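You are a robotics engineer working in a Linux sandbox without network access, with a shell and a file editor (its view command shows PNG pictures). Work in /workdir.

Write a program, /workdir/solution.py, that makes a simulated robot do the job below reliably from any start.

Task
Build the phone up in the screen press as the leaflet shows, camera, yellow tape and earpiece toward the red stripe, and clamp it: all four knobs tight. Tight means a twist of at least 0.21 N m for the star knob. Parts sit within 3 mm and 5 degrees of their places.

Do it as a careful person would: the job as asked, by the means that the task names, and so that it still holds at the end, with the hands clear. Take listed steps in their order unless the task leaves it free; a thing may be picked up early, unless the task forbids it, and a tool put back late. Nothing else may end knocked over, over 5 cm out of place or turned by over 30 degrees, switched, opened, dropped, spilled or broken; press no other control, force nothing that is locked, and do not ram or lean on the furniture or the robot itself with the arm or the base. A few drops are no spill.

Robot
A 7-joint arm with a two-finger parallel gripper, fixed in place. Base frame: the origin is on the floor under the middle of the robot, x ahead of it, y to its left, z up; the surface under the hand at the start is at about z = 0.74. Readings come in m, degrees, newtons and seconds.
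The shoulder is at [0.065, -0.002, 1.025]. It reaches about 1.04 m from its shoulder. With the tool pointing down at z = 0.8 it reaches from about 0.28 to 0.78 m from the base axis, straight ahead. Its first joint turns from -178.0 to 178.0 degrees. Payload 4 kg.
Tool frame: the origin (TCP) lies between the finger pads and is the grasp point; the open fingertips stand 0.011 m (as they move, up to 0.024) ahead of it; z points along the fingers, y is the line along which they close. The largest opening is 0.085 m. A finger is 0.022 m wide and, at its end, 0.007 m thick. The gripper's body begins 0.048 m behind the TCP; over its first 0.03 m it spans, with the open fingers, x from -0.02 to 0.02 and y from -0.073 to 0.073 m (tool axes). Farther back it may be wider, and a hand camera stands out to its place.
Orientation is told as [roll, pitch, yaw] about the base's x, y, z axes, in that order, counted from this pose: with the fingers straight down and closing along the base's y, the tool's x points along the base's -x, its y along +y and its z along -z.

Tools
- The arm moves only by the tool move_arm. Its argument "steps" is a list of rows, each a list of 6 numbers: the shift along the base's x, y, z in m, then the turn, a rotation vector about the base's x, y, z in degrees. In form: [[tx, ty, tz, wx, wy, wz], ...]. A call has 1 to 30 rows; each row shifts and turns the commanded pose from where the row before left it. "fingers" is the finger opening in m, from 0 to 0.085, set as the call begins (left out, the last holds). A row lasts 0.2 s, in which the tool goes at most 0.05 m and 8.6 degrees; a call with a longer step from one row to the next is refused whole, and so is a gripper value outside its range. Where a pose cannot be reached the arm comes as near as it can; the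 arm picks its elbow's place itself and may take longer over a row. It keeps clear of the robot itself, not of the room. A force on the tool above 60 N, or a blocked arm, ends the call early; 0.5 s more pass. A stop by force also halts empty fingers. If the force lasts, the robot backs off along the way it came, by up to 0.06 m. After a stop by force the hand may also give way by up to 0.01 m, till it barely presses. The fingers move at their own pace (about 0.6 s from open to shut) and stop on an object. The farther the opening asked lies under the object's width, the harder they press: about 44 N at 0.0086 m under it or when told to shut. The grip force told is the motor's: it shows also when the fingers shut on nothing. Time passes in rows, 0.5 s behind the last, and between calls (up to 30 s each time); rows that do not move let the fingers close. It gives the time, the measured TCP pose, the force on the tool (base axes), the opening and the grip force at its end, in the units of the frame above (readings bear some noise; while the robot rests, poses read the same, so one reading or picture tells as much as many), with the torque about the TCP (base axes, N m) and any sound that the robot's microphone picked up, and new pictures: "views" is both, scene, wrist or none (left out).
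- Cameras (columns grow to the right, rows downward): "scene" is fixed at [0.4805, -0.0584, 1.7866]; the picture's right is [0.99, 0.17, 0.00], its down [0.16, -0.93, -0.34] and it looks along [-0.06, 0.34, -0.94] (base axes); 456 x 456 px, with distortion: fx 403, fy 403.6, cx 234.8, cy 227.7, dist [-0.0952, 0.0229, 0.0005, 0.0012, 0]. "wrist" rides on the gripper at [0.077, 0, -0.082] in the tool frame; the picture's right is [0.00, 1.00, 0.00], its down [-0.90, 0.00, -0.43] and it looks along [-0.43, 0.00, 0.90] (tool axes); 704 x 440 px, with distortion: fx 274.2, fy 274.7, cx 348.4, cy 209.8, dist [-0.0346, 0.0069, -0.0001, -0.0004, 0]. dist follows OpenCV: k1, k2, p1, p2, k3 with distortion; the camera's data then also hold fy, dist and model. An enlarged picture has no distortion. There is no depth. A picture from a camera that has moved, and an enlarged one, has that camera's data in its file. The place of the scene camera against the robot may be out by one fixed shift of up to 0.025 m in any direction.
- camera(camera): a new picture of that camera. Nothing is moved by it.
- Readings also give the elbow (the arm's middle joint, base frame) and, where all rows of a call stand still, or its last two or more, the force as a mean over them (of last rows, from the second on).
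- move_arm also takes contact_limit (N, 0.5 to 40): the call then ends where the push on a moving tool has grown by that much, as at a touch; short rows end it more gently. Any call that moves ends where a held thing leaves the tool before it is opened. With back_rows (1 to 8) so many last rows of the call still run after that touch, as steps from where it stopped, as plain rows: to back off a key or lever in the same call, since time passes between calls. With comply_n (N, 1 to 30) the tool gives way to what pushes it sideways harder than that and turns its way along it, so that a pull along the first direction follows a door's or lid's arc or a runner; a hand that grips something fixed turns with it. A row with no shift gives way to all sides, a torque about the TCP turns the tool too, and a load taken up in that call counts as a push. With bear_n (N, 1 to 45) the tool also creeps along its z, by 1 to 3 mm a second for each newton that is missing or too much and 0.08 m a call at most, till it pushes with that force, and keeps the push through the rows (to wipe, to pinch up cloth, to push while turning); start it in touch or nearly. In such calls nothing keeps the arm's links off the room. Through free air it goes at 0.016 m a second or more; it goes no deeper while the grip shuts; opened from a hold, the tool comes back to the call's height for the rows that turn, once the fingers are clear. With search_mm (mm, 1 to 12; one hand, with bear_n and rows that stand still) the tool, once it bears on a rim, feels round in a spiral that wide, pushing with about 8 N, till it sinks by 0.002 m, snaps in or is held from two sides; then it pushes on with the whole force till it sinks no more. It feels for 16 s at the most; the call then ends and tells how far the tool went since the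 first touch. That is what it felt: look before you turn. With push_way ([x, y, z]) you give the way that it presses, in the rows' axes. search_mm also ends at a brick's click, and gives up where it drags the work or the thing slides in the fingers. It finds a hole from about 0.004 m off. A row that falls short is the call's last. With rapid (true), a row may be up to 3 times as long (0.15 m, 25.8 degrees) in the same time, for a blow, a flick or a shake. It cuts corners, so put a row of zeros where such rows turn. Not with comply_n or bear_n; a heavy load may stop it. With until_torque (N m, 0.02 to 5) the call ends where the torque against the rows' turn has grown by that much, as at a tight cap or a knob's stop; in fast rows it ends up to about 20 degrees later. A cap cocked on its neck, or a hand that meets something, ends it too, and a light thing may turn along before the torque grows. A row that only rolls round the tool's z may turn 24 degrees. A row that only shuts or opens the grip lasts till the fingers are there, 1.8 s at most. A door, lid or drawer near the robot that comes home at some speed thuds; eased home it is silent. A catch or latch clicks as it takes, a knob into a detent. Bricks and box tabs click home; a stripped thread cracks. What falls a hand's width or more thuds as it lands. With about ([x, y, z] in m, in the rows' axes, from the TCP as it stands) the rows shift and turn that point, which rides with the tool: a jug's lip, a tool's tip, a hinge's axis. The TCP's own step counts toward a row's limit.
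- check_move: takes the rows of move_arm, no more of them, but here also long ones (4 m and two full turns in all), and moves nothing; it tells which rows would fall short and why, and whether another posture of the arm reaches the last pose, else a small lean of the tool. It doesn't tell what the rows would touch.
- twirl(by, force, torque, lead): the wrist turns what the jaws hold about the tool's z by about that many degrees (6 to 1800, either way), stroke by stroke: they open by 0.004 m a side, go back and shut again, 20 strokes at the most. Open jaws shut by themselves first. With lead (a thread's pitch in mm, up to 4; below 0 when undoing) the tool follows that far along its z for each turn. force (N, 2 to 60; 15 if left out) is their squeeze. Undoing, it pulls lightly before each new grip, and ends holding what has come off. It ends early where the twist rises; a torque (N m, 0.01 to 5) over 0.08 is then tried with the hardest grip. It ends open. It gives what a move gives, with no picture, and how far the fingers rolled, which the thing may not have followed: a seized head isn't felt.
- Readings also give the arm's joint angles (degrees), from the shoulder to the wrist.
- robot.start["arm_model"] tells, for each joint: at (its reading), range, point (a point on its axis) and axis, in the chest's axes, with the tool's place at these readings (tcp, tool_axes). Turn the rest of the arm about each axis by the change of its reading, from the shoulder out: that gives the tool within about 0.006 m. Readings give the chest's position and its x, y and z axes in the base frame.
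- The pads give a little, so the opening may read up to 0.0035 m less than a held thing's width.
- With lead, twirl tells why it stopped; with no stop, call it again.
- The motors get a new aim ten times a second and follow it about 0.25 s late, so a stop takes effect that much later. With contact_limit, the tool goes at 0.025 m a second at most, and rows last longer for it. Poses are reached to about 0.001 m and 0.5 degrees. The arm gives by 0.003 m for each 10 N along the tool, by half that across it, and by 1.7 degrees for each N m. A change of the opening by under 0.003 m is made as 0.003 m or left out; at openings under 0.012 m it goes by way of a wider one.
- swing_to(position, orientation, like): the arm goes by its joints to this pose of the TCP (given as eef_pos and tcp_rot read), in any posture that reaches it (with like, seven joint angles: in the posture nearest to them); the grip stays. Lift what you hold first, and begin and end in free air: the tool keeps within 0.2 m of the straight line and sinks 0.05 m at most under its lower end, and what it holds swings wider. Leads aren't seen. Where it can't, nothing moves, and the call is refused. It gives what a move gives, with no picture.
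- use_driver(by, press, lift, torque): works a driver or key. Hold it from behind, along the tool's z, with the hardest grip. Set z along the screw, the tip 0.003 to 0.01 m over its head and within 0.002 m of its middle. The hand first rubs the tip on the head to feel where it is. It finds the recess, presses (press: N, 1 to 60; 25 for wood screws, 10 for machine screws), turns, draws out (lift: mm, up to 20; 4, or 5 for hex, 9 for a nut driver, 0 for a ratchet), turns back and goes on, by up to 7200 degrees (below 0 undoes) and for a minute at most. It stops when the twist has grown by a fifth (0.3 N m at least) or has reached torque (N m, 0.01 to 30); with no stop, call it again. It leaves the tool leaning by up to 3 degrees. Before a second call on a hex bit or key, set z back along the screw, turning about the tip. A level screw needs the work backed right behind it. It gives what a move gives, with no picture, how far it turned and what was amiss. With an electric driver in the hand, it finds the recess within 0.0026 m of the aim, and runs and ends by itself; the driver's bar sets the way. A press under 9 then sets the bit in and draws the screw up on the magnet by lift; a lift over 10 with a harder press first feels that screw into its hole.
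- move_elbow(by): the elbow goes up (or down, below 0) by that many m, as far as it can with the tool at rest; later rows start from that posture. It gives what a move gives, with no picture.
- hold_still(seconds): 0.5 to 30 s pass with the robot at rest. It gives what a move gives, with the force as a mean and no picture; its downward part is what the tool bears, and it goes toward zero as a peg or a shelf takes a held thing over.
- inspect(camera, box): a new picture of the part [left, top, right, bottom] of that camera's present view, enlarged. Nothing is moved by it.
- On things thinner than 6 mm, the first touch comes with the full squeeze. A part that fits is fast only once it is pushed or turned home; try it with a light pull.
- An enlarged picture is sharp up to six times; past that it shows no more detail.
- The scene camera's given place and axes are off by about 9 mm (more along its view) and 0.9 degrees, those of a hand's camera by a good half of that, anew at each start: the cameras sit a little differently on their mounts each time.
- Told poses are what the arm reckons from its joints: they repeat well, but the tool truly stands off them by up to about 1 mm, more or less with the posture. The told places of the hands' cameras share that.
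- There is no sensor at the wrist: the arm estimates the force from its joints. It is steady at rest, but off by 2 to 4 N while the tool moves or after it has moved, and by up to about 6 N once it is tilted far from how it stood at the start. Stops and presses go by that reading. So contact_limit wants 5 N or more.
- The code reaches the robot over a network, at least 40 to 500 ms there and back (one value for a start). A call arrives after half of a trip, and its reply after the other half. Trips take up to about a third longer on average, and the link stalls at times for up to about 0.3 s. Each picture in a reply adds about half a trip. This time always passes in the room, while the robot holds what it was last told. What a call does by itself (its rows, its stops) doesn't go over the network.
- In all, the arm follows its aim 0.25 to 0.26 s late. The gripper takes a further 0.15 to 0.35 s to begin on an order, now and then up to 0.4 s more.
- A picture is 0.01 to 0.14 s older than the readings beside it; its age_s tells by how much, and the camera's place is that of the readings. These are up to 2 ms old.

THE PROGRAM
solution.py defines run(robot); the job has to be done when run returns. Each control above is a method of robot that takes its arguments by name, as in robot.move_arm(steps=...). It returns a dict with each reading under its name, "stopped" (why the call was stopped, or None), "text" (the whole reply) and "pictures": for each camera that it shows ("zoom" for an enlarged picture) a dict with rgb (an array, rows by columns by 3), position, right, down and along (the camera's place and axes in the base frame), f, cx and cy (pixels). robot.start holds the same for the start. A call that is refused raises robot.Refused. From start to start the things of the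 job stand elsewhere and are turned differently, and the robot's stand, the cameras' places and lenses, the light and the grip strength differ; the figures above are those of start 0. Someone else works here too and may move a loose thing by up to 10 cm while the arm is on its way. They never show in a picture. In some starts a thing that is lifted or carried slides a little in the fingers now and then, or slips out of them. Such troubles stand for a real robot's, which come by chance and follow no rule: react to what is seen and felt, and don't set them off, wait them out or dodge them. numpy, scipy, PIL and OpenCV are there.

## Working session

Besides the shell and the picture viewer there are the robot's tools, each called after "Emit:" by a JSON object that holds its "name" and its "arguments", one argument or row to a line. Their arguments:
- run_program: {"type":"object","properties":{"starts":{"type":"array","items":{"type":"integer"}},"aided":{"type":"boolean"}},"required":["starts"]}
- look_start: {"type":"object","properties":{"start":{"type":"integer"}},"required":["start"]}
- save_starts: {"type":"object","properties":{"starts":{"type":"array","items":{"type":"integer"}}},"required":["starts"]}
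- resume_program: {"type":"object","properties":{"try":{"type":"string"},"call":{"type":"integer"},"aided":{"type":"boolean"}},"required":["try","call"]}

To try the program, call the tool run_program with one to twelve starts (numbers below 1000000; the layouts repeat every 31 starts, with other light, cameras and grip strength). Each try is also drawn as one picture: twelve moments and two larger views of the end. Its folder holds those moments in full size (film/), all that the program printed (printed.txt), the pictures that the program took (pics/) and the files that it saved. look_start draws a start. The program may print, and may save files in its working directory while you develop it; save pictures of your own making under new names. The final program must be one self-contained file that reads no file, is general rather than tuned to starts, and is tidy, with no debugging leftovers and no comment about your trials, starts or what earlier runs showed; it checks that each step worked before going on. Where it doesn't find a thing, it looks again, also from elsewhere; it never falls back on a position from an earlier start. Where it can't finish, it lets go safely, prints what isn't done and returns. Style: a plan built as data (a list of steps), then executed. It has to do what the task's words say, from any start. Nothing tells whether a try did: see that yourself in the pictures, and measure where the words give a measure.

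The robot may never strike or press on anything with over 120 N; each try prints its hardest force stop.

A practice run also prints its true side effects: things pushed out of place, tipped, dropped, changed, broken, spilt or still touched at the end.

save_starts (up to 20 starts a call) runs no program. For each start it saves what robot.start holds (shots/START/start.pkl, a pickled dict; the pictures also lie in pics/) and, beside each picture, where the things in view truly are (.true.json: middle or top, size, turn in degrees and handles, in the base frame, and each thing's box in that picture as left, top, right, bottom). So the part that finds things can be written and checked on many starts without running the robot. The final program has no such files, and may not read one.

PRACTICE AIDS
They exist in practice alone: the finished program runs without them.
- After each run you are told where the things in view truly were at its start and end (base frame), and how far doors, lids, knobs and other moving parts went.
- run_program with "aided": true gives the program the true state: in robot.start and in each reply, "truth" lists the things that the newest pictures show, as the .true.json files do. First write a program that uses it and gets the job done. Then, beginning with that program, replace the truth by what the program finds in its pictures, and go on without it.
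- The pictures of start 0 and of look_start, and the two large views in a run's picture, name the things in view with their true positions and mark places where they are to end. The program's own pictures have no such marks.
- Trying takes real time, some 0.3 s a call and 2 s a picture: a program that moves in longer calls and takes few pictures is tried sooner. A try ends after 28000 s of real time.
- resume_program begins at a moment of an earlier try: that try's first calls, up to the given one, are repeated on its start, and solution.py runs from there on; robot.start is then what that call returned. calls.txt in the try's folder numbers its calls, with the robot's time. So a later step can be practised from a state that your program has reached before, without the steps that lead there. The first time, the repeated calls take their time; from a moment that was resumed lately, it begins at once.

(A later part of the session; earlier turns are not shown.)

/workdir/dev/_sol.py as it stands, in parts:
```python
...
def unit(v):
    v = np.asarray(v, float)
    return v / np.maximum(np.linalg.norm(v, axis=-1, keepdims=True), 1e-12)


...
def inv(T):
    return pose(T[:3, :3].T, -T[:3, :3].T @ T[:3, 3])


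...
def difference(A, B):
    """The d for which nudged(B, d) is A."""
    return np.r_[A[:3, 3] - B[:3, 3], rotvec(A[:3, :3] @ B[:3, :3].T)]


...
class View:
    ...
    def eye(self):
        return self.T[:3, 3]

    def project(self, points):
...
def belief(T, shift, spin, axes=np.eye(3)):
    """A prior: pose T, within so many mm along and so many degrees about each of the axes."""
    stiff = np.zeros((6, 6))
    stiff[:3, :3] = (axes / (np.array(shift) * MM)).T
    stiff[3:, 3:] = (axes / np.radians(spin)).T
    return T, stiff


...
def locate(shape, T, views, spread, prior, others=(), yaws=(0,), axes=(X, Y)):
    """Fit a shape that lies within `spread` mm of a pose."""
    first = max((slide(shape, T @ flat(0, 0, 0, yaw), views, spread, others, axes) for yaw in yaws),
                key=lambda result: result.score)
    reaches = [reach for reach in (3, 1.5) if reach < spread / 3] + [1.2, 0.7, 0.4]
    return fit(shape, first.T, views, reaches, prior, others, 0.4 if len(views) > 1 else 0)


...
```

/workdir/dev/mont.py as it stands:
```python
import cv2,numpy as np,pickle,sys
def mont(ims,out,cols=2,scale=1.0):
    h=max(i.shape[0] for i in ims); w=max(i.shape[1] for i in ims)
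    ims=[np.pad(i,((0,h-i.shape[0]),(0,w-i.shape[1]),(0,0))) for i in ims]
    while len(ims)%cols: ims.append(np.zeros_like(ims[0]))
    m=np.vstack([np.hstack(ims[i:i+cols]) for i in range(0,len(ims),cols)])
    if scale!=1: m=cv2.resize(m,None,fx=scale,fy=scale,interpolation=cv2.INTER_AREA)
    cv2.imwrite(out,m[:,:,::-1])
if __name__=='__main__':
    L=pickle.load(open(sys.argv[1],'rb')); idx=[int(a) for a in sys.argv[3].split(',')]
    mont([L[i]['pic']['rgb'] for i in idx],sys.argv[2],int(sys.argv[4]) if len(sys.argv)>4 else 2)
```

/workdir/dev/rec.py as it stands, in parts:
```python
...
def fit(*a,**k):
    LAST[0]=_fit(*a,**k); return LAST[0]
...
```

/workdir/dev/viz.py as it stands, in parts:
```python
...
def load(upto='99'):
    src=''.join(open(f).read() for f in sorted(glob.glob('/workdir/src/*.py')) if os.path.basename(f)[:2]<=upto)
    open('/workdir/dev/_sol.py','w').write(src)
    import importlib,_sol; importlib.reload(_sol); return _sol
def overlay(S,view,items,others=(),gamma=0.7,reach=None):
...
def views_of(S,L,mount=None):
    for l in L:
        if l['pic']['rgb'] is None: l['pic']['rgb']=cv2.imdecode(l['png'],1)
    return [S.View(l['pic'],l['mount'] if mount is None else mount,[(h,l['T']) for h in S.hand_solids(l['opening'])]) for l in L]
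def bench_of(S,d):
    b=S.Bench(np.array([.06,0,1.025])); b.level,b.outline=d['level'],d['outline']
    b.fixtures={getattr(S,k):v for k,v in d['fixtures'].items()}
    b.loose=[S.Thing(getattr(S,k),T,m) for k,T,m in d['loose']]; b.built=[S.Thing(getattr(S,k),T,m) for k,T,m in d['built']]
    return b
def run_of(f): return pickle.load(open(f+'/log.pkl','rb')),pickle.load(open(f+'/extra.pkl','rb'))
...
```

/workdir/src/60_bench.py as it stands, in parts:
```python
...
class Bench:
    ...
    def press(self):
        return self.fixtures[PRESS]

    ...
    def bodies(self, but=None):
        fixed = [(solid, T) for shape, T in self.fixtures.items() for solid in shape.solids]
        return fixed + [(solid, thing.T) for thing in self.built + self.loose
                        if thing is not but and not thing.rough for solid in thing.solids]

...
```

Emit:
{"name": "run_program", "arguments": {
  "starts": [2,4,5,6,8,9]
}}

```text
start 2: the program ran to its end; ended at 150 s after 66 calls; force stops 0; side effects: sp stop0 is still touched; picture: runs/030_start2/film.png
truly, at the start (base frame, m): gold phone housing middle [0.126, 0.516, 0.76], turned -41.0 degrees; blue logic board middle [0.035, 0.635, 0.758], turned -41.0 degrees; flat phone battery middle [0.107, 0.718, 0.758], turned -41.0 degrees; new phone screen middle [0.185, 0.584, 0.758], turned -41.0 degrees; orange pressure pad middle [0.244, 0.652, 0.76], turned -41.0 degrees; blue corner stop middle [0.511, 0.185, 0.759], turned -137.0 degrees; blue corner stop middle [0.554, 0.268, 0.759], turned 165.0 degrees; blue corner stop middle [0.61, 0.015, 0.751], turned 121.0 degrees; blue corner stop middle [0.497, 0.018, 0.751], turned 120.0 degrees; clamp bar middle [0.482, 0.331,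 0.761], turned -45.0 degrees; clamp bar middle [0.522, 0.291, 0.761], turned -45.0 degrees; yellow spacer middle [0.333, 0.282, 0.745], turned -69.0 degrees; yellow spacer middle [0.71, 0.291, 0.745], turned -123.0 degrees; yellow spacer middle [0.734, 0.101, 0.745], turned 125.0 degrees; yellow spacer middle [0.603, 0.215, 0.753], turned -135.0 degrees; star knob middle [0.192, 0.357, 0.75], turned -93.0 degrees
truly, at the end (base frame, m): gold phone housing middle [0.126, 0.516, 0.76], turned -41.0 degrees; blue logic board middle [0.035, 0.635, 0.758], turned -41.0 degrees; flat phone battery middle [0.107, 0.718, 0.758], turned -41.0 degrees; new phone screen middle [0.185, 0.584, 0.758], turned -41.0 degrees; blue corner stop middle [0.356, 0.368, 0.787], turned -135.0 degrees; blue corner stop middle [0.554, 0.268, 0.759], turned 165.0 degrees; blue corner stop middle [0.61, 0.015, 0.751], turned 121.0 degrees; blue corner stop middle [0.497, 0.018, 0.751], turned 120.0 degrees; clamp bar middle [0.482, 0.331, 0.761], turned -45.0 degrees; clamp bar middle [0.522, 0.291, 0.761], turned -45.0 degrees; yellow spacer middle [0.333, 0.282, 0.745], turned -69.0 degrees; yellow spacer middle [0.71, 0.291, 0.745], turned -123.0 degrees; yellow spacer middle [0.734, 0.101, 0.745], turned 125.0 degrees; yellow spacer middle [0.603, 0.215, 0.753], turned -135.0 degrees; star knob middle [0.192, 0.357, 0.75], turned -93.0 degrees; star knob middle [0.557, -0.011, 0.75], turned -77.0 degrees

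start 4: the program ran to its end; ended at 456 s after 270 calls; force stops 0; side effects: sp stop3 is still touched; picture: runs/030_start4/film.png
truly, at the start (base frame, m): gold phone housing middle [0.196, 0.417, 0.76], turned -54.0 degrees; blue logic board middle [0.133, 0.553, 0.758], turned -54.0 degrees; flat phone battery middle [0.221, 0.619, 0.758], turned -54.0 degrees; new phone screen middle [0.268, 0.471, 0.758], turned -54.0 degrees; orange pressure pad middle [0.341, 0.524, 0.76], turned -54.0 degrees; blue corner stop middle [0.353, 0.267, 0.75], turned 173.0 degrees; blue corner stop middle [0.587, 0.325, 0.751], turned -176.0 degrees; blue corner stop middle [0.394, 0.101, 0.746], turned -19.0 degrees; blue corner stop middle [0.762, -0.041, 0.746], turned 114.0 degrees; clamp bar middle [0.601, 0.234, 0.761], turned -47.0 degrees; clamp bar middle [0.639, 0.193, 0.761], turned -47.0 degrees; yellow spacer middle [0.848, 0.211, 0.745], turned 152.0 degrees; yellow spacer middle [0.5, 0.009, 0.745], turned -166.0 degrees; yellow spacer middle [0.716, -0.133, 0.745], turned -108.0 degrees; yellow spacer middle [0.704, 0.273, 0.749], turned -42.0 degrees; star knob middle [0.354, 0.219, 0.75], turned -50.0 degrees
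truly, at the end (base frame, m): gold phone housing middle [0.196, 0.417, 0.76], turned -54.0 degrees; blue logic board middle [0.133, 0.553, 0.758], turned -54.0 degrees; flat phone battery middle [0.221, 0.619, 0.758], turned -54.0 degrees; new phone screen middle [0.268, 0.471, 0.758], turned -54.0 degrees; orange pressure pad middle [0.341, 0.524, 0.76], turned -54.0 degrees; blue corner stop middle [0.462, 0.262, 0.76], turned -135.0 degrees; blue corner stop middle [0.394, 0.101, 0.746], turned -19.0 degrees; blue corner stop middle [0.502, 0.302, 0.761], turned -45.0 degrees; clamp bar middle [0.601, 0.234, 0.761], turned -47.0 degrees; clamp bar middle [0.639, 0.193, 0.761], turned -47.0 degrees; yellow spacer middle [0.848, 0.211, 0.745], turned 152.0 degrees; yellow spacer middle [0.5, 0.009, 0.745], turned -166.0 degrees; yellow spacer middle [0.716, -0.133, 0.745], turned -108.0 degrees; yellow spacer middle [0.704, 0.273, 0.749], turned -42.0 degrees; star knob middle [0.354, 0.219, 0.75], turned -50.0 degrees; star knob middle [0.847, 0.007, 0.75], turned -22.0 degrees

start 5: the program ran to its end; ended at 289 s after 144 calls; force stops 0; side effects: sp stop1 is still touched; picture: runs/030_start5/film.png
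truly, at the start (base frame, m): gold phone housing middle [0.19, 0.412, 0.76], turned -40.0 degrees; blue logic board middle [0.097, 0.529, 0.758], turned -40.0 degrees; flat phone battery middle [0.167, 0.613, 0.758], turned -40.0 degrees; new phone screen middle [0.248, 0.481, 0.758], turned -40.0 degrees; orange pressure pad middle [0.306, 0.55, 0.76], turned -40.0 degrees; blue corner stop middle [0.649, 0.001, 0.759], turned 133.0 degrees; blue corner stop middle [0.299, 0.267, 0.751], turned 19.0 degrees; blue corner stop middle [0.427, 0.098, 0.751], turned -120.0 degrees; blue corner stop middle [0.538, 0.337, 0.746], turned -143.0 degrees; clamp bar middle [0.553, 0.26, 0.761], turned -45.0 degrees; clamp bar middle [0.593, 0.221, 0.761], turned -45.0 degrees; yellow spacer middle [0.772, 0.16, 0.753], turned -142.0 degrees; yellow spacer middle [0.651, 0.139, 0.753], turned 4.0 degrees; yellow spacer middle [0.724, 0.017, 0.745], turned -17.0 degrees; yellow spacer middle [0.739, 0.32, 0.745], turned -4.0 degrees; star knob middle [0.677, 0.3, 0.754], turned 138.0 degrees
truly, at the end (base frame, m): gold phone housing middle [0.19, 0.412, 0.76], turned -40.0 degrees; blue logic board middle [0.097, 0.529, 0.758], turned -40.0 degrees; flat phone battery middle [0.167, 0.613, 0.758], turned -40.0 degrees; new phone screen middle [0.248, 0.481, 0.758], turned -40.0 degrees; orange pressure pad middle [0.306, 0.55, 0.76], turned -40.0 degrees; blue corner stop middle [0.649, 0.001, 0.759], turned 133.0 degrees; blue corner stop middle [0.58, 0.078, 0.78], turned 164.0 degrees; blue corner stop middle [0.427, 0.098, 0.751], turned -120.0 degrees; blue corner stop middle [0.466, 0.337, 0.76], turned -45.0 degrees; clamp bar middle [0.553, 0.26, 0.761], turned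 -45.0 degrees; clamp bar middle [0.593, 0.221, 0.761], turned -45.0 degrees; yellow spacer middle [0.772, 0.16, 0.753], turned -142.0 degrees; yellow spacer middle [0.651, 0.139, 0.753], turned 4.0 degrees; yellow spacer middle [0.724, 0.017, 0.745], turned -17.0 degrees; yellow spacer middle [0.739, 0.32, 0.745], turned -4.0 degrees; star knob middle [0.677, 0.3, 0.754], turned 138.0 degrees

start 6: the program ran to its end; ended at 172 s after 66 calls; force stops 0; side effects: sp stop3 is still touched; picture: runs/030_start6/film.png
truly, at the start (base frame, m): gold phone housing middle [0.179, 0.429, 0.76], turned -45.0 degrees; blue logic board middle [0.096, 0.553, 0.758], turned -45.0 degrees; flat phone battery middle [0.174, 0.631, 0.758], turned -45.0 degrees; new phone screen middle [0.243, 0.492, 0.758], turned -45.0 degrees; orange pressure pad middle [0.306, 0.556, 0.76], turned -45.0 degrees; blue corner stop middle [0.76, 0.176, 0.759], turned 96.0 degrees; blue corner stop middle [0.631, -0.1, 0.751], turned 56.0 degrees; blue corner stop middle [0.613, 0.145, 0.759], turned -138.0 degrees; blue corner stop middle [0.713, 0.008, 0.751], turned 30.0 degrees; clamp bar middle [0.553, 0.26, 0.761], turned -45.0 degrees; clamp bar middle [0.593, 0.22, 0.761], turned -45.0 degrees; yellow spacer middle [0.443, 0.478, 0.745], turned 149.0 degrees; yellow spacer middle [0.656, 0.159, 0.753], turned -16.0 degrees; yellow spacer middle [0.292, 0.334, 0.745], turned -175.0 degrees; yellow spacer middle [0.486, 0.414, 0.745], turned 34.0 degrees; star knob middle [0.536, 0.372, 0.75], turned 11.0 degrees
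truly, at the end (base frame, m): gold phone housing middle [0.179, 0.429, 0.76], turned -45.0 degrees; blue logic board middle [0.096, 0.553, 0.758], turned -45.0 degrees; flat phone battery middle [0.174, 0.631, 0.758], turned -45.0 degrees; new phone screen middle [0.243, 0.492, 0.758], turned -45.0 degrees; orange pressure pad middle [0.306, 0.556, 0.76], turned -45.0 degrees; blue corner stop middle [0.76, 0.176, 0.759], turned 96.0 degrees; blue corner stop middle [0.631, -0.1, 0.751], turned 56.0 degrees; blue corner stop middle [0.613, 0.145, 0.759], turned -138.0 degrees; blue corner stop middle [0.426, 0.297, 0.787], turned -136.0 degrees; clamp bar middle [0.553, 0.26, 0.761], turned -45.0 degrees; clamp bar middle [0.593, 0.22, 0.761], turned -45.0 degrees; yellow spacer middle [0.443, 0.478, 0.745], turned 149.0 degrees; yellow spacer middle [0.656, 0.159, 0.753], turned -16.0 degrees; yellow spacer middle [0.292, 0.334, 0.745], turned -175.0 degrees; yellow spacer middle [0.486, 0.414, 0.745], turned 34.0 degrees; star knob middle [0.536, 0.372, 0.75], turned 11.0 degrees

start 8: the program ran to its end; ended at 278 s after 159 calls; force stops 0; side effects: sp stop3 is still touched; picture: runs/030_start8/film.png
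truly, at the start (base frame, m): gold phone housing middle [0.196, 0.454, 0.76], turned -39.0 degrees; blue logic board middle [0.102, 0.571, 0.758], turned -39.0 degrees; flat phone battery middle [0.171, 0.656, 0.758], turned -39.0 degrees; new phone screen middle [0.253, 0.524, 0.758], turned -39.0 degrees; orange pressure pad middle [0.31, 0.593, 0.76], turned -39.0 degrees; blue corner stop middle [0.668, 0.178, 0.759], turned -59.0 degrees; blue corner stop middle [0.576, -0.054, 0.751], turned 135.0 degrees; blue corner stop middle [0.77, 0.091, 0.751], turned 113.0 degrees; blue corner stop middle [0.628, -0.03, 0.751], turned -156.0 degrees; clamp bar middle [0.553, 0.26, 0.761], turned -45.0 degrees; clamp bar middle [0.593, 0.22, 0.761], turned -45.0 degrees; yellow spacer middle [0.436, 0.535, 0.745], turned 69.0 degrees; yellow spacer middle [0.358, 0.221, 0.745], turned 67.0 degrees; yellow spacer middle [0.583, 0.383, 0.745], turned 99.0 degrees; yellow spacer middle [0.419, 0.132, 0.753], turned 115.0 degrees; star knob middle [0.456, 0.459, 0.75], turned -68.0 degrees
truly, at the end (base frame, m): gold phone housing middle [0.196, 0.454, 0.76], turned -39.0 degrees; blue logic board middle [0.102, 0.571, 0.758], turned -39.0 degrees; flat phone battery middle [0.171, 0.656, 0.758], turned -39.0 degrees; new phone screen middle [0.253, 0.524, 0.758], turned -39.0 degrees; orange pressure pad middle [0.31, 0.593, 0.76], turned -39.0 degrees; blue corner stop middle [0.466, 0.337, 0.76], turned -46.0 degrees; blue corner stop middle [0.576, -0.054, 0.751], turned 135.0 degrees; blue corner stop middle [0.38, 0.424, 0.787], turned 45.0 degrees; clamp bar middle [0.553, 0.26, 0.761], turned -45.0 degrees; clamp bar middle [0.593, 0.22, 0.761], turned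 -45.0 degrees; yellow spacer middle [0.436, 0.535, 0.745], turned 69.0 degrees; yellow spacer middle [0.358, 0.221, 0.745], turned 67.0 degrees; yellow spacer middle [0.583, 0.383, 0.745], turned 99.0 degrees; yellow spacer middle [0.419, 0.132, 0.753], turned 115.0 degrees; star knob middle [0.456, 0.459, 0.75], turned -68.0 degrees; star knob middle [0.494, 0.018, 0.75], turned 52.0 degrees

start 9: the program ran to its end; ended at 1077 s after 593 calls; force stops 0; side effects: none; picture: runs/030_start9/film.png
truly, at the start (base frame, m): gold phone housing middle [0.241, 0.506, 0.76], turned -48.0 degrees; blue logic board middle [0.166, 0.635, 0.758], turned -48.0 degrees; flat phone battery middle [0.247, 0.709, 0.758], turned -48.0 degrees; new phone screen middle [0.308, 0.566, 0.758], turned -48.0 degrees; orange pressure pad middle [0.375, 0.626, 0.76], turned -48.0 degrees; blue corner stop middle [0.594, 0.354, 0.751], turned 91.0 degrees; blue corner stop middle [0.661, 0.423, 0.751], turned -13.0 degrees; blue corner stop middle [0.871, 0.193, 0.746], turned -84.0 degrees; blue corner stop middle [0.658, 0.147, 0.759], turned 24.0 degrees; clamp bar middle [0.624, 0.331, 0.761], turned -45.0 degrees; clamp bar middle [0.663, 0.291, 0.761], turned -45.0 degrees; yellow spacer middle [0.776, 0.084, 0.745], turned -154.0 degrees; yellow spacer middle [0.356, 0.365, 0.745], turned -111.0 degrees; yellow spacer middle [0.732, 0.199, 0.753], turned 16.0 degrees; yellow spacer middle [0.56, 0.505, 0.745], turned -86.0 degrees; star knob middle [0.557, 0.257, 0.758], turned 127.0 degrees
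truly, at the end (base frame, m): gold phone housing middle [0.474, 0.431, 0.762], turned -45.0 degrees; blue logic board middle [0.502, 0.402, 0.762], turned -45.0 degrees; flat phone battery middle [0.247, 0.709, 0.758], turned -48.0 degrees; new phone screen middle [0.308, 0.566, 0.758], turned -48.0 degrees; orange pressure pad middle [0.375, 0.626, 0.76], turned -48.0 degrees; blue corner stop middle [0.41, 0.454, 0.76], turned 134.0 degrees; blue corner stop middle [0.497, 0.368, 0.76], turned -135.0 degrees; blue corner stop middle [0.451, 0.494, 0.76], turned 45.0 degrees; blue corner stop middle [0.537, 0.408, 0.76], turned -44.0 degrees; clamp bar middle [0.663, 0.291, 0.761], turned -45.0 degrees; yellow spacer middle [0.776, 0.084, 0.745], turned -154.0 degrees; yellow spacer middle [0.356, 0.365, 0.745], turned -111.0 degrees; yellow spacer middle [0.732, 0.199, 0.753], turned 16.0 degrees; yellow spacer middle [0.56, 0.505, 0.745], turned -86.0 degrees; star knob middle [0.557, 0.257, 0.758], turned 127.0 degrees; star knob middle [0.818, 0.396, 0.75], turned 41.0 degrees
```

```bash
cd /workdir; for d in runs/030_*; do echo "=== $d"; grep -v '^$' $d/printed.txt | grep -E '^[a-zA-Z=]|SLID|inspect .*(False|None)|coax' | cut -c1-150; done
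```

```text
=== runs/030_start2
== corner stops
CRASH Traceback (most recent call last):
TypeError: can't multiply sequence by non-int of type 'numpy.bool'
t 148.9 real 75.37057209014893 cpu 16.635642268
=== runs/030_start4
== corner stops
corner stops: the part slipped out of the fingers
CRASH Traceback (most recent call last):
TypeError: can't multiply sequence by non-int of type 'numpy.bool'
t 456.0 real 193.39478611946106 cpu 31.246893313
=== runs/030_start5
== corner stops
CRASH Traceback (most recent call last):
TypeError: can't multiply sequence by non-int of type 'numpy.bool'
t 288.0 real 120.95826458930969 cpu 21.70302752
=== runs/030_start6
== corner stops
CRASH Traceback (most recent call last):
TypeError: can't multiply sequence by non-int of type 'numpy.bool'
t 171.2 real 71.72005200386047 cpu 15.728663819
=== runs/030_start8
== corner stops
CRASH Traceback (most recent call last):
TypeError: can't multiply sequence by non-int of type 'numpy.bool'
t 277.6 real 125.68432903289795 cpu 22.466759497
=== runs/030_start9
== corner stops
== housing
== logic board
 inspect #410 p107 False 0.71 high 3.0 [ 0.36 -0.14  1.51] [ 1.6 -2.5 -0.4]
 coax #419 p107 
 inspect #427 p110 False 0.69 high 3.6 [-0.16  0.03  1.95] [-0.  -5.2 -0.3]
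 coax #436 p110 
 inspect #444 p113 False 0.73 high 2.0 [ 0.46 -0.65  1.16] [-0.5  1.9 -0. ]
 coax #453 p113 
 inspect #461 p116 False 0.65 high 3.5 [-0.32  0.28  1.8 ] [-0.2 -5.  -0.2]
 coax #470 p116 
 inspect #478 p119 False 0.71 high 2.3 [ 0.45 -0.71  1.31] [-0.5  2.4 -0. ]
logic board: the part does not sit in its seat
logic board: the part is nowhere in sight
TROUBLE the part is nowhere in sight
t 1076.4 real 416.66737508773804 cpu 70.59759455
```

```bash
cd /workdir; for s in 2 6 8; do grep -v '^$' runs/030_start$s/printed.txt | grep -vE '^(  |CRASH|Type)' | cut -c1-150; done;  grep -v '^$' runs/030_start9/printed.txt | cut -c1-150 | head -90
```

```text
 calibrate #42 p13 [332.  430.3 757.3] yaw -45.1 tilt 0.0
== corner stops
 examine_small #49 p16 STOP True [510.3 178.4 756.9] yaw 42.7 tilt 0.0
 choose #49 p16 w21+12 0>0 seat
 regard #60 p18 0.61 [ 0.23  0.09  0.    0.02  0.01 -0.02]
 pick #61 p18 op 21.3 grip 32
t 148.9 real 75.37057209014893 cpu 16.635642268
 calibrate #42 p13 [403.8 361.  758.2] yaw -45.5 tilt 0.0
== corner stops
 examine_small #49 p16 STOP True [715.4  14.7 749.7] yaw -151.0 tilt 0.0
 choose #49 p16 w21+12 0>0 seat
 regard #60 p18 0.76 [-0.24  0.55  0.   -0.01 -0.04  0.17]
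 pick #61 p18 op 20.8 grip 40
t 171.2 real 71.72005200386047 cpu 15.728663819
 calibrate #45 p14 [403.  359.4 757.7] yaw -45.4 tilt 0.0
== corner stops
 examine_small #52 p17 STOP True [673.5 174.7 757.2] yaw 120.3 tilt 0.0
 choose #52 p17 w21+12 0>0 seat
 regard #63 p19 0.84 [-0.01 -0.1   0.   -0.   -0.    0.03]
 pick #64 p19 op 20.9 grip 36
 regard #69 p20 0.69 [ 0.1  -0.06  0.   -0.01 -0.02 -0.03]
 sight #70 p21 0.98 [ 0.05  0.58 -0.  ] [ 0.  0. -0.]
 settle #71 p21 0.27
 regard #72 p22 0.74 [-0.11  0.04  0.   -0.01 -0.   -0.03]
 sight #73 p23 0.99 [ 0.32  0.61 -0.03] [ 0.  0. -0.]
 lower #81 p23 short 0.5 lag [0.   0.   3.55] F [-1.5  0.6  6.9]
 regard #82 p24 0.66 [-0.05  0.85 -0.    0.01  0.01  0.06]
 let_go #82 [65.7 34.   0.6] yaw 179.8 tilt 0.0 F [-1.5  0.6  6.9]
 sight #87 p25 0.98 [0.04 0.54 0.04] [0. 0. 0.]
 sight #90 p26 0.98 [-0.    0.31  0.03] [-0. -0. -0.]
 inspect #90 p26 True 0.89 high 0.8 [-0.58  0.34  0.24] [ 2.  -0.3 -1. ]
 examine_small #97 p29 STOP True [763.2  91.9 749.2] yaw -67.3 tilt 0.0
 choose #97 p29 w21+12 0>0 seat
 regard #108 p31 0.77 [ 0.26  0.18  0.    0.01 -0.01  0.01]
 pick #109 p31 op 21.2 grip 30
 regard #114 p32 0.70 [-0.02  0.12 -0.   -0.   -0.   -0.06]
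 sight #115 p33 0.93 [ 0.53  0.63 -0.1 ] [-0.  0. -0.]
 settle #116 p33 0.39
 regard #117 p34 0.76 [-0.04 -0.02 -0.   -0.02 -0.01 -0.07]
 sight #118 p35 0.97 [ 0.44  0.13 -0.05] [-0.  0. -0.]
 lower #124 p35 short 0.7 lag [ 0.24 -0.04  2.71] F [-0.4 -0.7  5. ]
 regard #126 p36 0.72 [ 0.07 -0.08 -0.   -0.01  0.01 -0.07]
 let_go #126 [ 66.2 -31.5   0.9] yaw 90.2 tilt 0.2 F [-0.4 -0.6  5. ]
 sight #131 p37 0.92 [ 0.33  0.6  -0.  ] [-0.  0. -0.]
 sight #135 p38 0.96 [ 0.17  0.49 -0.02] [-0. -0.  0.]
 inspect #135 p38 True 0.86 high 0.8 [-0.26 -0.39  0.38] [ 0.9  2.  -0.5]
 examine_small #142 p41 STOP True [625.4 -37.  749.2] yaw 23.9 tilt 0.0
 choose #142 p41 w21+12 0>0 seat
 regard #153 p43 0.79 [-0.07  0.31  0.    0.01  0.04 -0.07]
 pick #154 p43 op 21.2 grip 29
t 277.6 real 125.68432903289795 cpu 22.466759497
 calibrate #39 p12 [473.5 431.6 759.2] yaw -45.0 tilt 0.0
== corner stops
 examine_small #46 p15 STOP True [588.8 358.6 750.7] yaw -88.9 tilt 0.0
 choose #46 p15 w21+12 0>0 seat
 regard #57 p17 0.95 [-0.02 -0.03 -0.    0.   -0.    0.02]
 pick #58 p17 op 20.7 grip 29
 regard #63 p18 0.99 [ 0.01 -0.02 -0.    0.01 -0.03  0.02]
 sight #64 p19 1.00 [0.21 0.14 0.04] [-0. -0. -0.]
 settle #65 p19 0.13
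 regard #66 p20 0.99 [ 0.02  0.01  0.   -0.01  0.05  0.09]
 sight #67 p21 0.99 [0.3  0.2  0.03] [-0.  0.  0.]
 lower #73 p21 short 0.5 lag [0.21 0.21 2.48] F [-1.2 -0.8  3.6]
 regard #75 p22 0.84 [ 0.08  0.    0.01 -0.    0.08  0.06]
 let_go #75 [-65.5 -31.9   0.5] yaw 0.0 tilt 0.2 F [-1.1 -0.9  3.6]
 sight #80 p23 0.88 [0.18 0.04 0.01] [-0.  -0.   0.1]
 sight #83 p24 0.99 [-0.09  0.15  0.24] [ 0. -0. -0.]
 inspect #83 p24 True 0.95 high 0.5 [-0.57  0.01  0.12] [-1.1  2.3  0.2]
 examine_small #91 p27 STOP True [666.  426.3 750.7] yaw 166.7 tilt 0.0
 choose #91 p27 w21+12 5>5 seat
 regard #103 p29 0.82 [ 0.12 -0.   -0.01  0.02  0.01  0.04]
 pick #104 p29 op 20.7 grip 28
 regard #109 p30 0.77 [-0.1   0.02  0.01  0.02 -0.    0.01]
 sight #110 p31 0.96 [ 0.31 -0.04 -0.03] [-0.  0. -0.]
 settle #111 p31 0.36
 regard #112 p32 0.76 [ 0.01  0.01  0.    0.02 -0.03  0.06]
 sight #113 p33 0.96 [0.08 0.15 0.  ] [-0. -0. -0.]
 lower #119 p33 short 0.3 lag [0.13 0.27 2.35] F [-1.1 -0.6  2. ]
 regard #121 p34 0.74 [ 0.03 -0.07 -0.    0.02  0.    0.01]
 let_go #121 [ 66.2 -32.    0.5] yaw 90.0 tilt 0.2 F [-1.1 -0.7  2.1]
 sight #126 p35 0.95 [ 0.34 -0.03 -0.  ] [-0. -0. -0.]
 sight #129 p36 0.98 [-0.22 -0.18  0.09] [-0. -0.  0.]
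 inspect #129 p36 True 0.95 high 0.3 [-0.29 -0.11 -0.03] [ 0.4  1.6 -0.1]
 examine_small #136 p39 STOP True [660.  152.7 758.8] yaw -156.7 tilt 0.0
 choose #136 p39 w21+12 0>0 seat
 regard #147 p41 0.96 [ 0.44  0.05 -0.01  0.01 -0.08 -0.02]
 pick #148 p41 op 20.7 grip 28
 regard #153 p42 1.00 [ 0.13  0.01 -0.   -0.   -0.05  0.07]
 sight #154 p43 1.00 [-0.21  0.41  0.11] [-0. -0. -0.]
 settle #156 p43 0.51
 regard #157 p44 0.96 [ 0.01  0.   -0.    0.   -0.05  0.02]
 sight #158 p45 1.00 [-0.14  0.28 -0.02] [ 0. -0. -0.]
 lower #166 p45 short 0.9 lag [0.   0.   3.86] F [-2.  -1.1  3.8]
 regard #167 p46 0.78 [ 0.04 -0.    0.    0.    0.01  0.03]
 let_go #167 [65.1 33.   0.7] yaw 179.8 tilt 0.1 F [-2.  -1.1  3.8]
 sight #172 p47 0.99 [-0.06  0.06  0.01] [-0. -0. -0.]
 sight #176 p48 0.98 [ 0.17 -0.39  0.07] [ 0. -0. -0.]
 inspect #176 p48 True 0.94 high 0.6 [-0.18 -0.45  0.22] [-0.7  2.4  0.3]
 examine_small #183 p51 STOP True [875.5 189.8 750.2] yaw 96.3 tilt 42.7
 choose #183 p51 w30+12 28>13 down [606.2 182.8 758.9] yaw 159.0 tilt 19.1
 regard #195 p53 0.70 [-0.74  0.03  0.38 -0.03  0.08 -0.01]
 pick #196 p53 op 29.1 grip 35
 regard #201 p54 0.87 [-0.04  0.1   0.    0.02 -0.01 -0.1 ]
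 let_go #203 [269.7 -82.   -0. ] yaw -156.1 tilt 18.9 F [-0.9  0.3 -0.6]
 examine_small #213 p57 STOP True [602.7 181.9 758.3] yaw 149.3 tilt 42.7
 choose #213 p57 w21+6 29>8 down [603.4 186.  758.7] yaw -167.2 tilt 37.2
 regard #225 p59 0.52 [-0.32 -0.1   0.02  0.02 -0.01  0.  ]
 pick #226 p59 op 20.7 grip 28
 regard #231 p60 0.72 [ 0.01  0.01  0.    0.04 -0.03 -0.04]
 let_go #233 [265.6 -81.7  -0.3] yaw -122.0 tilt 37.2 F [ 0.1 -1.   0. ]
 examine_small #243 p63 STOP True [598.8 185.1 758.3] yaw -165.3 tilt 42.7
 choose #243 p63 w21+6 29>2 down [606.  177.4 758.5] yaw 112.2 tilt 28.7
 regard #255 p65 0.49 [-0.52 -0.22  0.03 -0.01 -0.01 -0.02]
 pick #256 p65 op 20.7 grip 28
   REFUSED swing_to it found no way there; nothing moved
 regard #263 p66 0.77 [-0.03  0.39 -0.   -0.02  0.04  0.16]
 let_go #265 [273.4 -86.4  -0.6] yaw 157.2 tilt 28.6 F [ 1.  -0.3  0. ]
 examine_small #281 p71 STOP True [605.3 178.  758.1] yaw 112.2 tilt 35.4
 choose #281 p71 w30+6 27>15 seat
 regard #292 p73 0.70 [ 0.22 -0.02  0.05 -0.05  0.01  0.13]
 pick #293 p73 op 29.7 grip 35
 regard #298 p74 0.74 [-0.12 -0.07  0.03 -0.    0.    0.08]
 sight #299 p75 0.96 [ 0.34 -0.13  0.02] [-0. -0. -0.]
 settle #301 p75 0.15
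 regard #302 p76 0.77 [ 0.01 -0.01 -0.   -0.    0.01  0.05]
 sight #303 p77 0.94 [ 0.19 -0.08  0.04] [-0. -0.  0.]
 lower #311 p77 short 0.4 lag [0.1  0.   3.44] F [-1.  -1.1  3.5]
 regard #312 p78 0.71 [ 0.1   0.   -0.03 -0.01 -0.    0.  ]
 let_go #312 [-65.1  32.8   0.3] yaw -89.9 tilt 0.3 F [-1.  -1.1  3.5]
 sight #317 p79 0.97 [ 0.28 -0.25  0.15] [-0. -0. -0.]
 sight #320 p80 0.92 [0.03 0.22 0.12] [ 0. -0. -0.]
 inspect #320 p80 True 0.90 high 0.2 [ 0.02  0.   -0.05] [0.4 1.6 1.4]
== housing
 examine_flat #327 p83 HOUSING True [241.3 506.  757.3] yaw -48.0 tilt 0.0 0.95
 choose #327 p83 w58+12 0>0 seat
 regard #338 p85 0.69 [-0.05  0.13 -0.    0.01 -0.06  0.03]
 pick #339 p85 op 57.9 grip 29
 regard #343 p86 0.71 [ 0.01  0.02 -0.   -0.01 -0.06 -0.02]
 regard #346 p87 0.72 [ 0.03 -0.01 -0.    0.01 -0.02  0.03]
 sight #347 p88 0.97 [0.06 0.39 0.14] [ 0. -0.  0.]
 settle #349 p88 0.19
```

```bash
cd /workdir; cat > dev/r1.py <<'EOF'
import sys; sys.path.insert(0,'dev')
from viz import *
S=load('89'); np.set_printoptions(suppress=True,precision=2,linewidth=170); ims=[]
for r in ('030_start2','030_start6','030_start8','030_start4','030_start5'):
    L,E=run_of('runs/'+r); ks=[k for k,l in enumerate(L) if l['tag']=='regard'][-2:]
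    for k in ks:
        l=L[k]; v=views_of(S,[l])[0]; sh=getattr(S,l['held'][0]); T=l['T']@l['held'][1]; across=l['T'][:3,1]
        ahead=S.unit(np.cross(across,S.Z)); axes=np.column_stack([ahead,across,np.cross(ahead,across)])
        res=S.locate(sh,T,[v],4,S.belief(T,(3,1,.03),(.3,.7,.7),axes),axes=axes.T[:2])
        f2=S.fit(sh,T,[v],(1,.6,.4),S.belief(T,(3,1,.03),(.3,.7,.7),axes))
        print(r,k,'%.2f'%res.score,(res.T-T)[:3,3]@axes*1e3,'direct %.2f'%f2.score,(f2.T-T)[:3,3]@axes*1e3)
    ims.append(overlay(S,v,[(sh,res.T)],reach=.6)); 
    if len(ims)<3: ims.append(overlay(S,v,[(sh,T)],reach=.6))
mont(ims[:6],'dev/m.png',3)
EOF
python3 dev/r1.py
```

```text
030_start2 18 0.61 [-0.23  0.09 -0.  ] direct 0.61 [-0.23  0.1  -0.  ]
030_start2 19 0.38 [-0.09  0.14 -0.  ] direct 0.38 [-0.09  0.14 -0.  ]
030_start6 18 0.76 [0.23 0.54 0.  ] direct 0.78 [0.23 0.54 0.  ]
030_start6 19 0.51 [-0.63 -0.02 -0.  ] direct 0.51 [-0.62 -0.02 -0.  ]
030_start8 43 0.79 [ 0.06  0.3  -0.  ] direct 0.78 [ 0.06  0.31 -0.  ]
030_start8 44 0.49 [-0.03 -0.16 -0.  ] direct 0.49 [-0.   -0.15 -0.  ]
030_start4 67 0.69 [ 0. -0. -0.] direct 0.69 [ 0. -0. -0.]
030_start4 69 0.39 [-0.08 -0.11  0.  ] direct 0.37 [-0.05 -0.09  0.  ]
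030_start5 36 0.88 [ 0.17 -0.11 -0.  ] direct 0.88 [ 0.16 -0.12 -0.  ]
030_start5 37 0.75 [1.11 0.27 0.  ] direct 0.73 [1.11 0.27 0.  ]
```

View /workdir/dev/m.png

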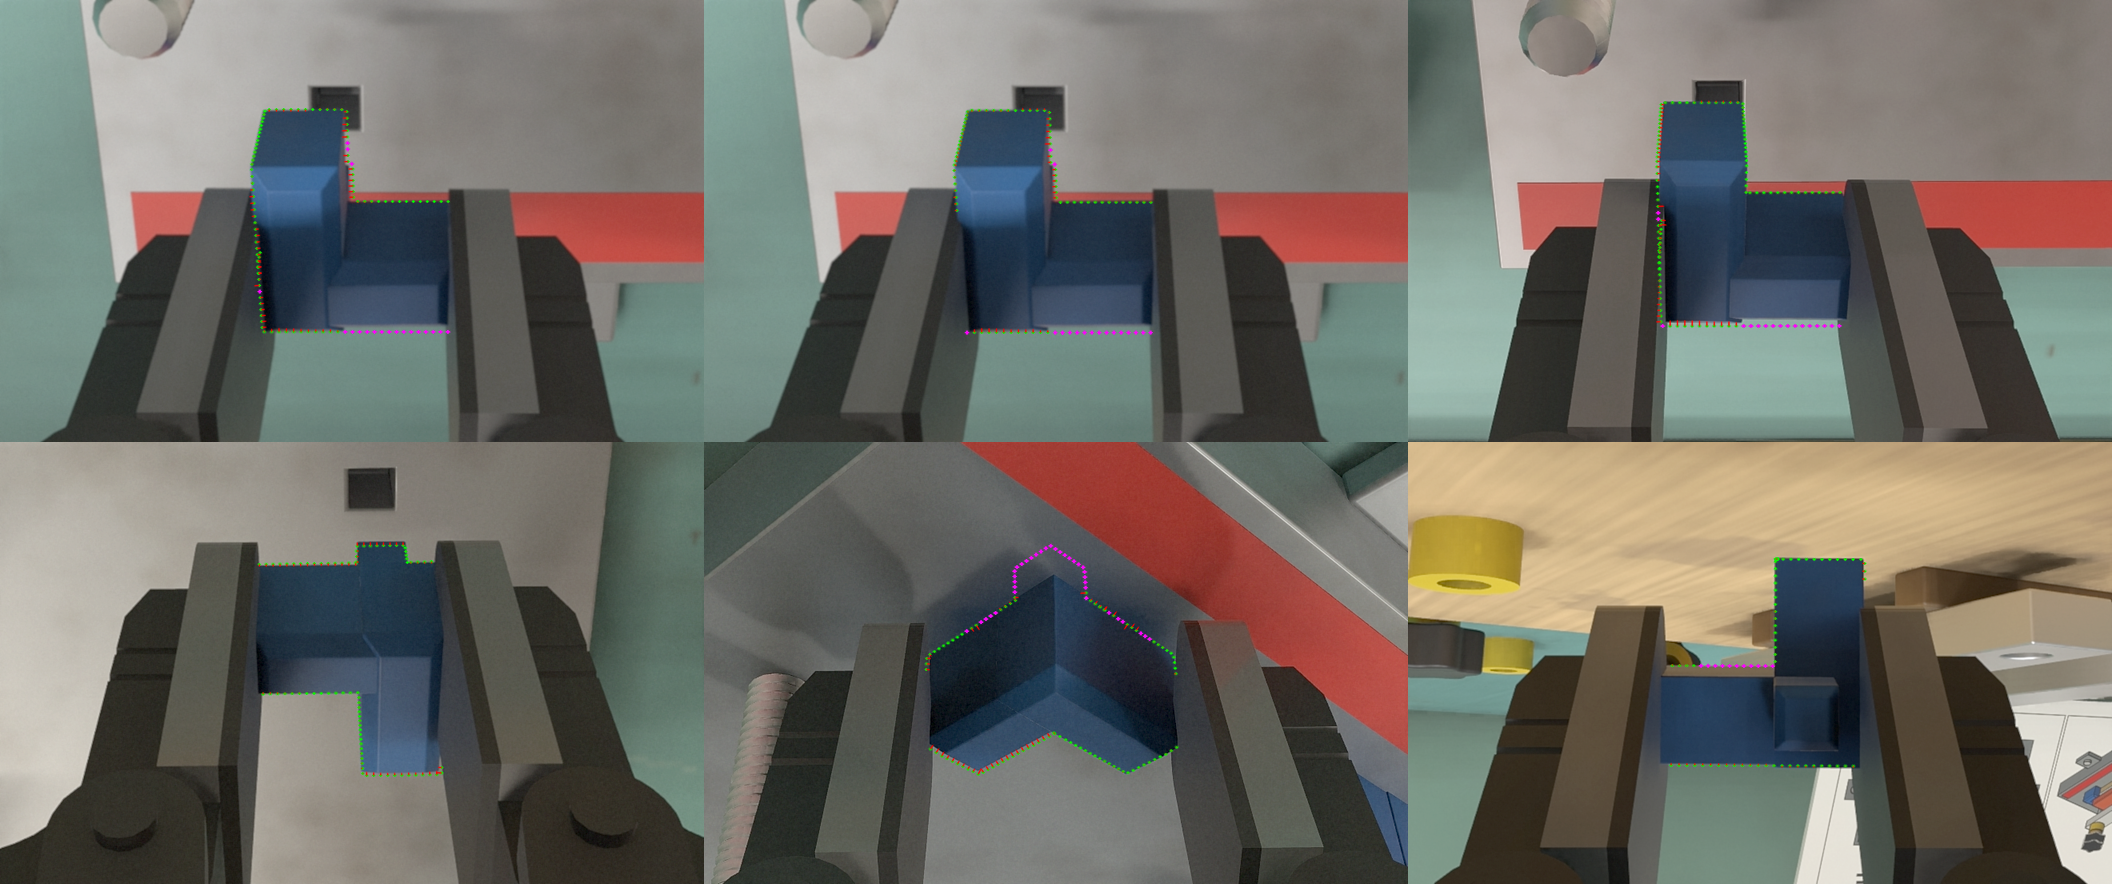

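```bash
cd /workdir; cat > dev/r2.py <<'EOF'
import sys; sys.path.insert(0,'dev')
from viz import *
S=load('89'); np.set_printoptions(suppress=True,precision=2,linewidth=170); ims=[]
L,E=run_of('runs/030_start9')
def sd(A,B):
    d=S.difference(S.inv(B)@A,np.eye(4)); return '%s %s'%(np.round(d[:3]*1000,2),np.round(np.degrees(d[3:]),1))
for ks in ((105,106,107),(108,109,110)):
    b=bench_of(S,L[ks[0]]['bench']); vs=views_of(S,[L[k] for k in ks]); th=b.built[-1]
    for v in vs:
        r=S.fit(S.PRESS,b.press,[v],(2.5,1.5,.8,.5),S.belief(b.press,(1,1,.2),(.05,.05,.3)),[(s,t.T) for t in b.built for s in t.solids]); v.T=b.press@S.inv(r.T)@v.T
        print(r.score,sd(r.T,b.press),(S.inv(b.press)@v.T)[:3,3]*1e3)
    for n in (2,3):
      for slack in (.4,0):
        r=S.fit(th.shape,th.T,vs[:n],(1.2,.7,.4),S.belief(th.T,(3,3,3),(5,5,3)),b.bodies(th),slack); print(n,slack,'%.2f'%r.score,sd(r.T,th.T))
    r=S.fit(th.shape,th.T,vs,(1.2,.7,.4),S.belief(th.T,(3,3,.03),(.03,.03,3)),b.bodies(th),0); print('level %.2f'%r.score,sd(r.T,th.T))
    for v in vs:
        im=overlay(S,v,[(th.shape,r.T)],b.bodies(th),reach=.7); c=np.int32(v.project(th.middle)); x=np.clip(c[0]-110,0,484); y=np.clip(c[1]-110,0,220)
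        ims.append(cv2.resize(im[y:y+220,x:x+220],None,fx=2.8,fy=2.8,interpolation=cv2.INTER_CUBIC))
mont(ims[:6],'dev/m.png',3)
EOF
python3 dev/r2.py
```

```text
0.9848101265822785 [ 0.18 -0.12 -0.06] [ 0. -0. -0.] [ 39.08  75.34 151.33]
0.9777777777777777 [ 0.23  0.11 -0.01] [-0. -0.  0.] [-15.05 -60.06 175.99]
0.9850746268656716 [-0.09  0.15  0.09] [-0. -0.  0.] [120.28 -17.65 175.88]
2 0.4 0.81 [0.35 0.06 1.  ] [-0.2 -2.7 -0. ]
2 0 0.68 [0.27 0.09 0.6 ] [-0.5 -2.3 -0.4]
3 0.4 0.67 [ 0.38 -0.06  1.15] [ 0.8 -0.7 -0.1]
3 0 0.61 [ 0.42 -0.03  0.86] [ 0.4 -0.8 -0.1]
level 0.57 [ 0.4 -0.   0. ] [ 0.  0. -0.]
0.9691516709511568 [-0.35  0.19 -0.03] [ 0. -0. -0.] [114.5    0.53 153.18]
0.9836448598130841 [ 0.28 -0.36  0.09] [-0. -0. -0.] [-28.88  43.8  176.1 ]
0.9820717131474104 [0.33 0.27 0.1 ] [-0. -0.  0.] [  9.39 -76.12 175.78]
2 0.4 0.60 [0.48 0.25 1.33] [-1.5  0.9  0.2]
2 0 0.57 [0.39 0.19 1.03] [-1.7  1.4  0.1]
3 0.4 0.67 [0.22 0.02 1.16] [ 0.6 -0.  -0. ]
3 0 0.53 [0.18 0.01 0.61] [ 0.9 -0.2  0.2]
level 0.48 [0.31 0.38 0.  ] [ 0.  -0.  -0.1]
```

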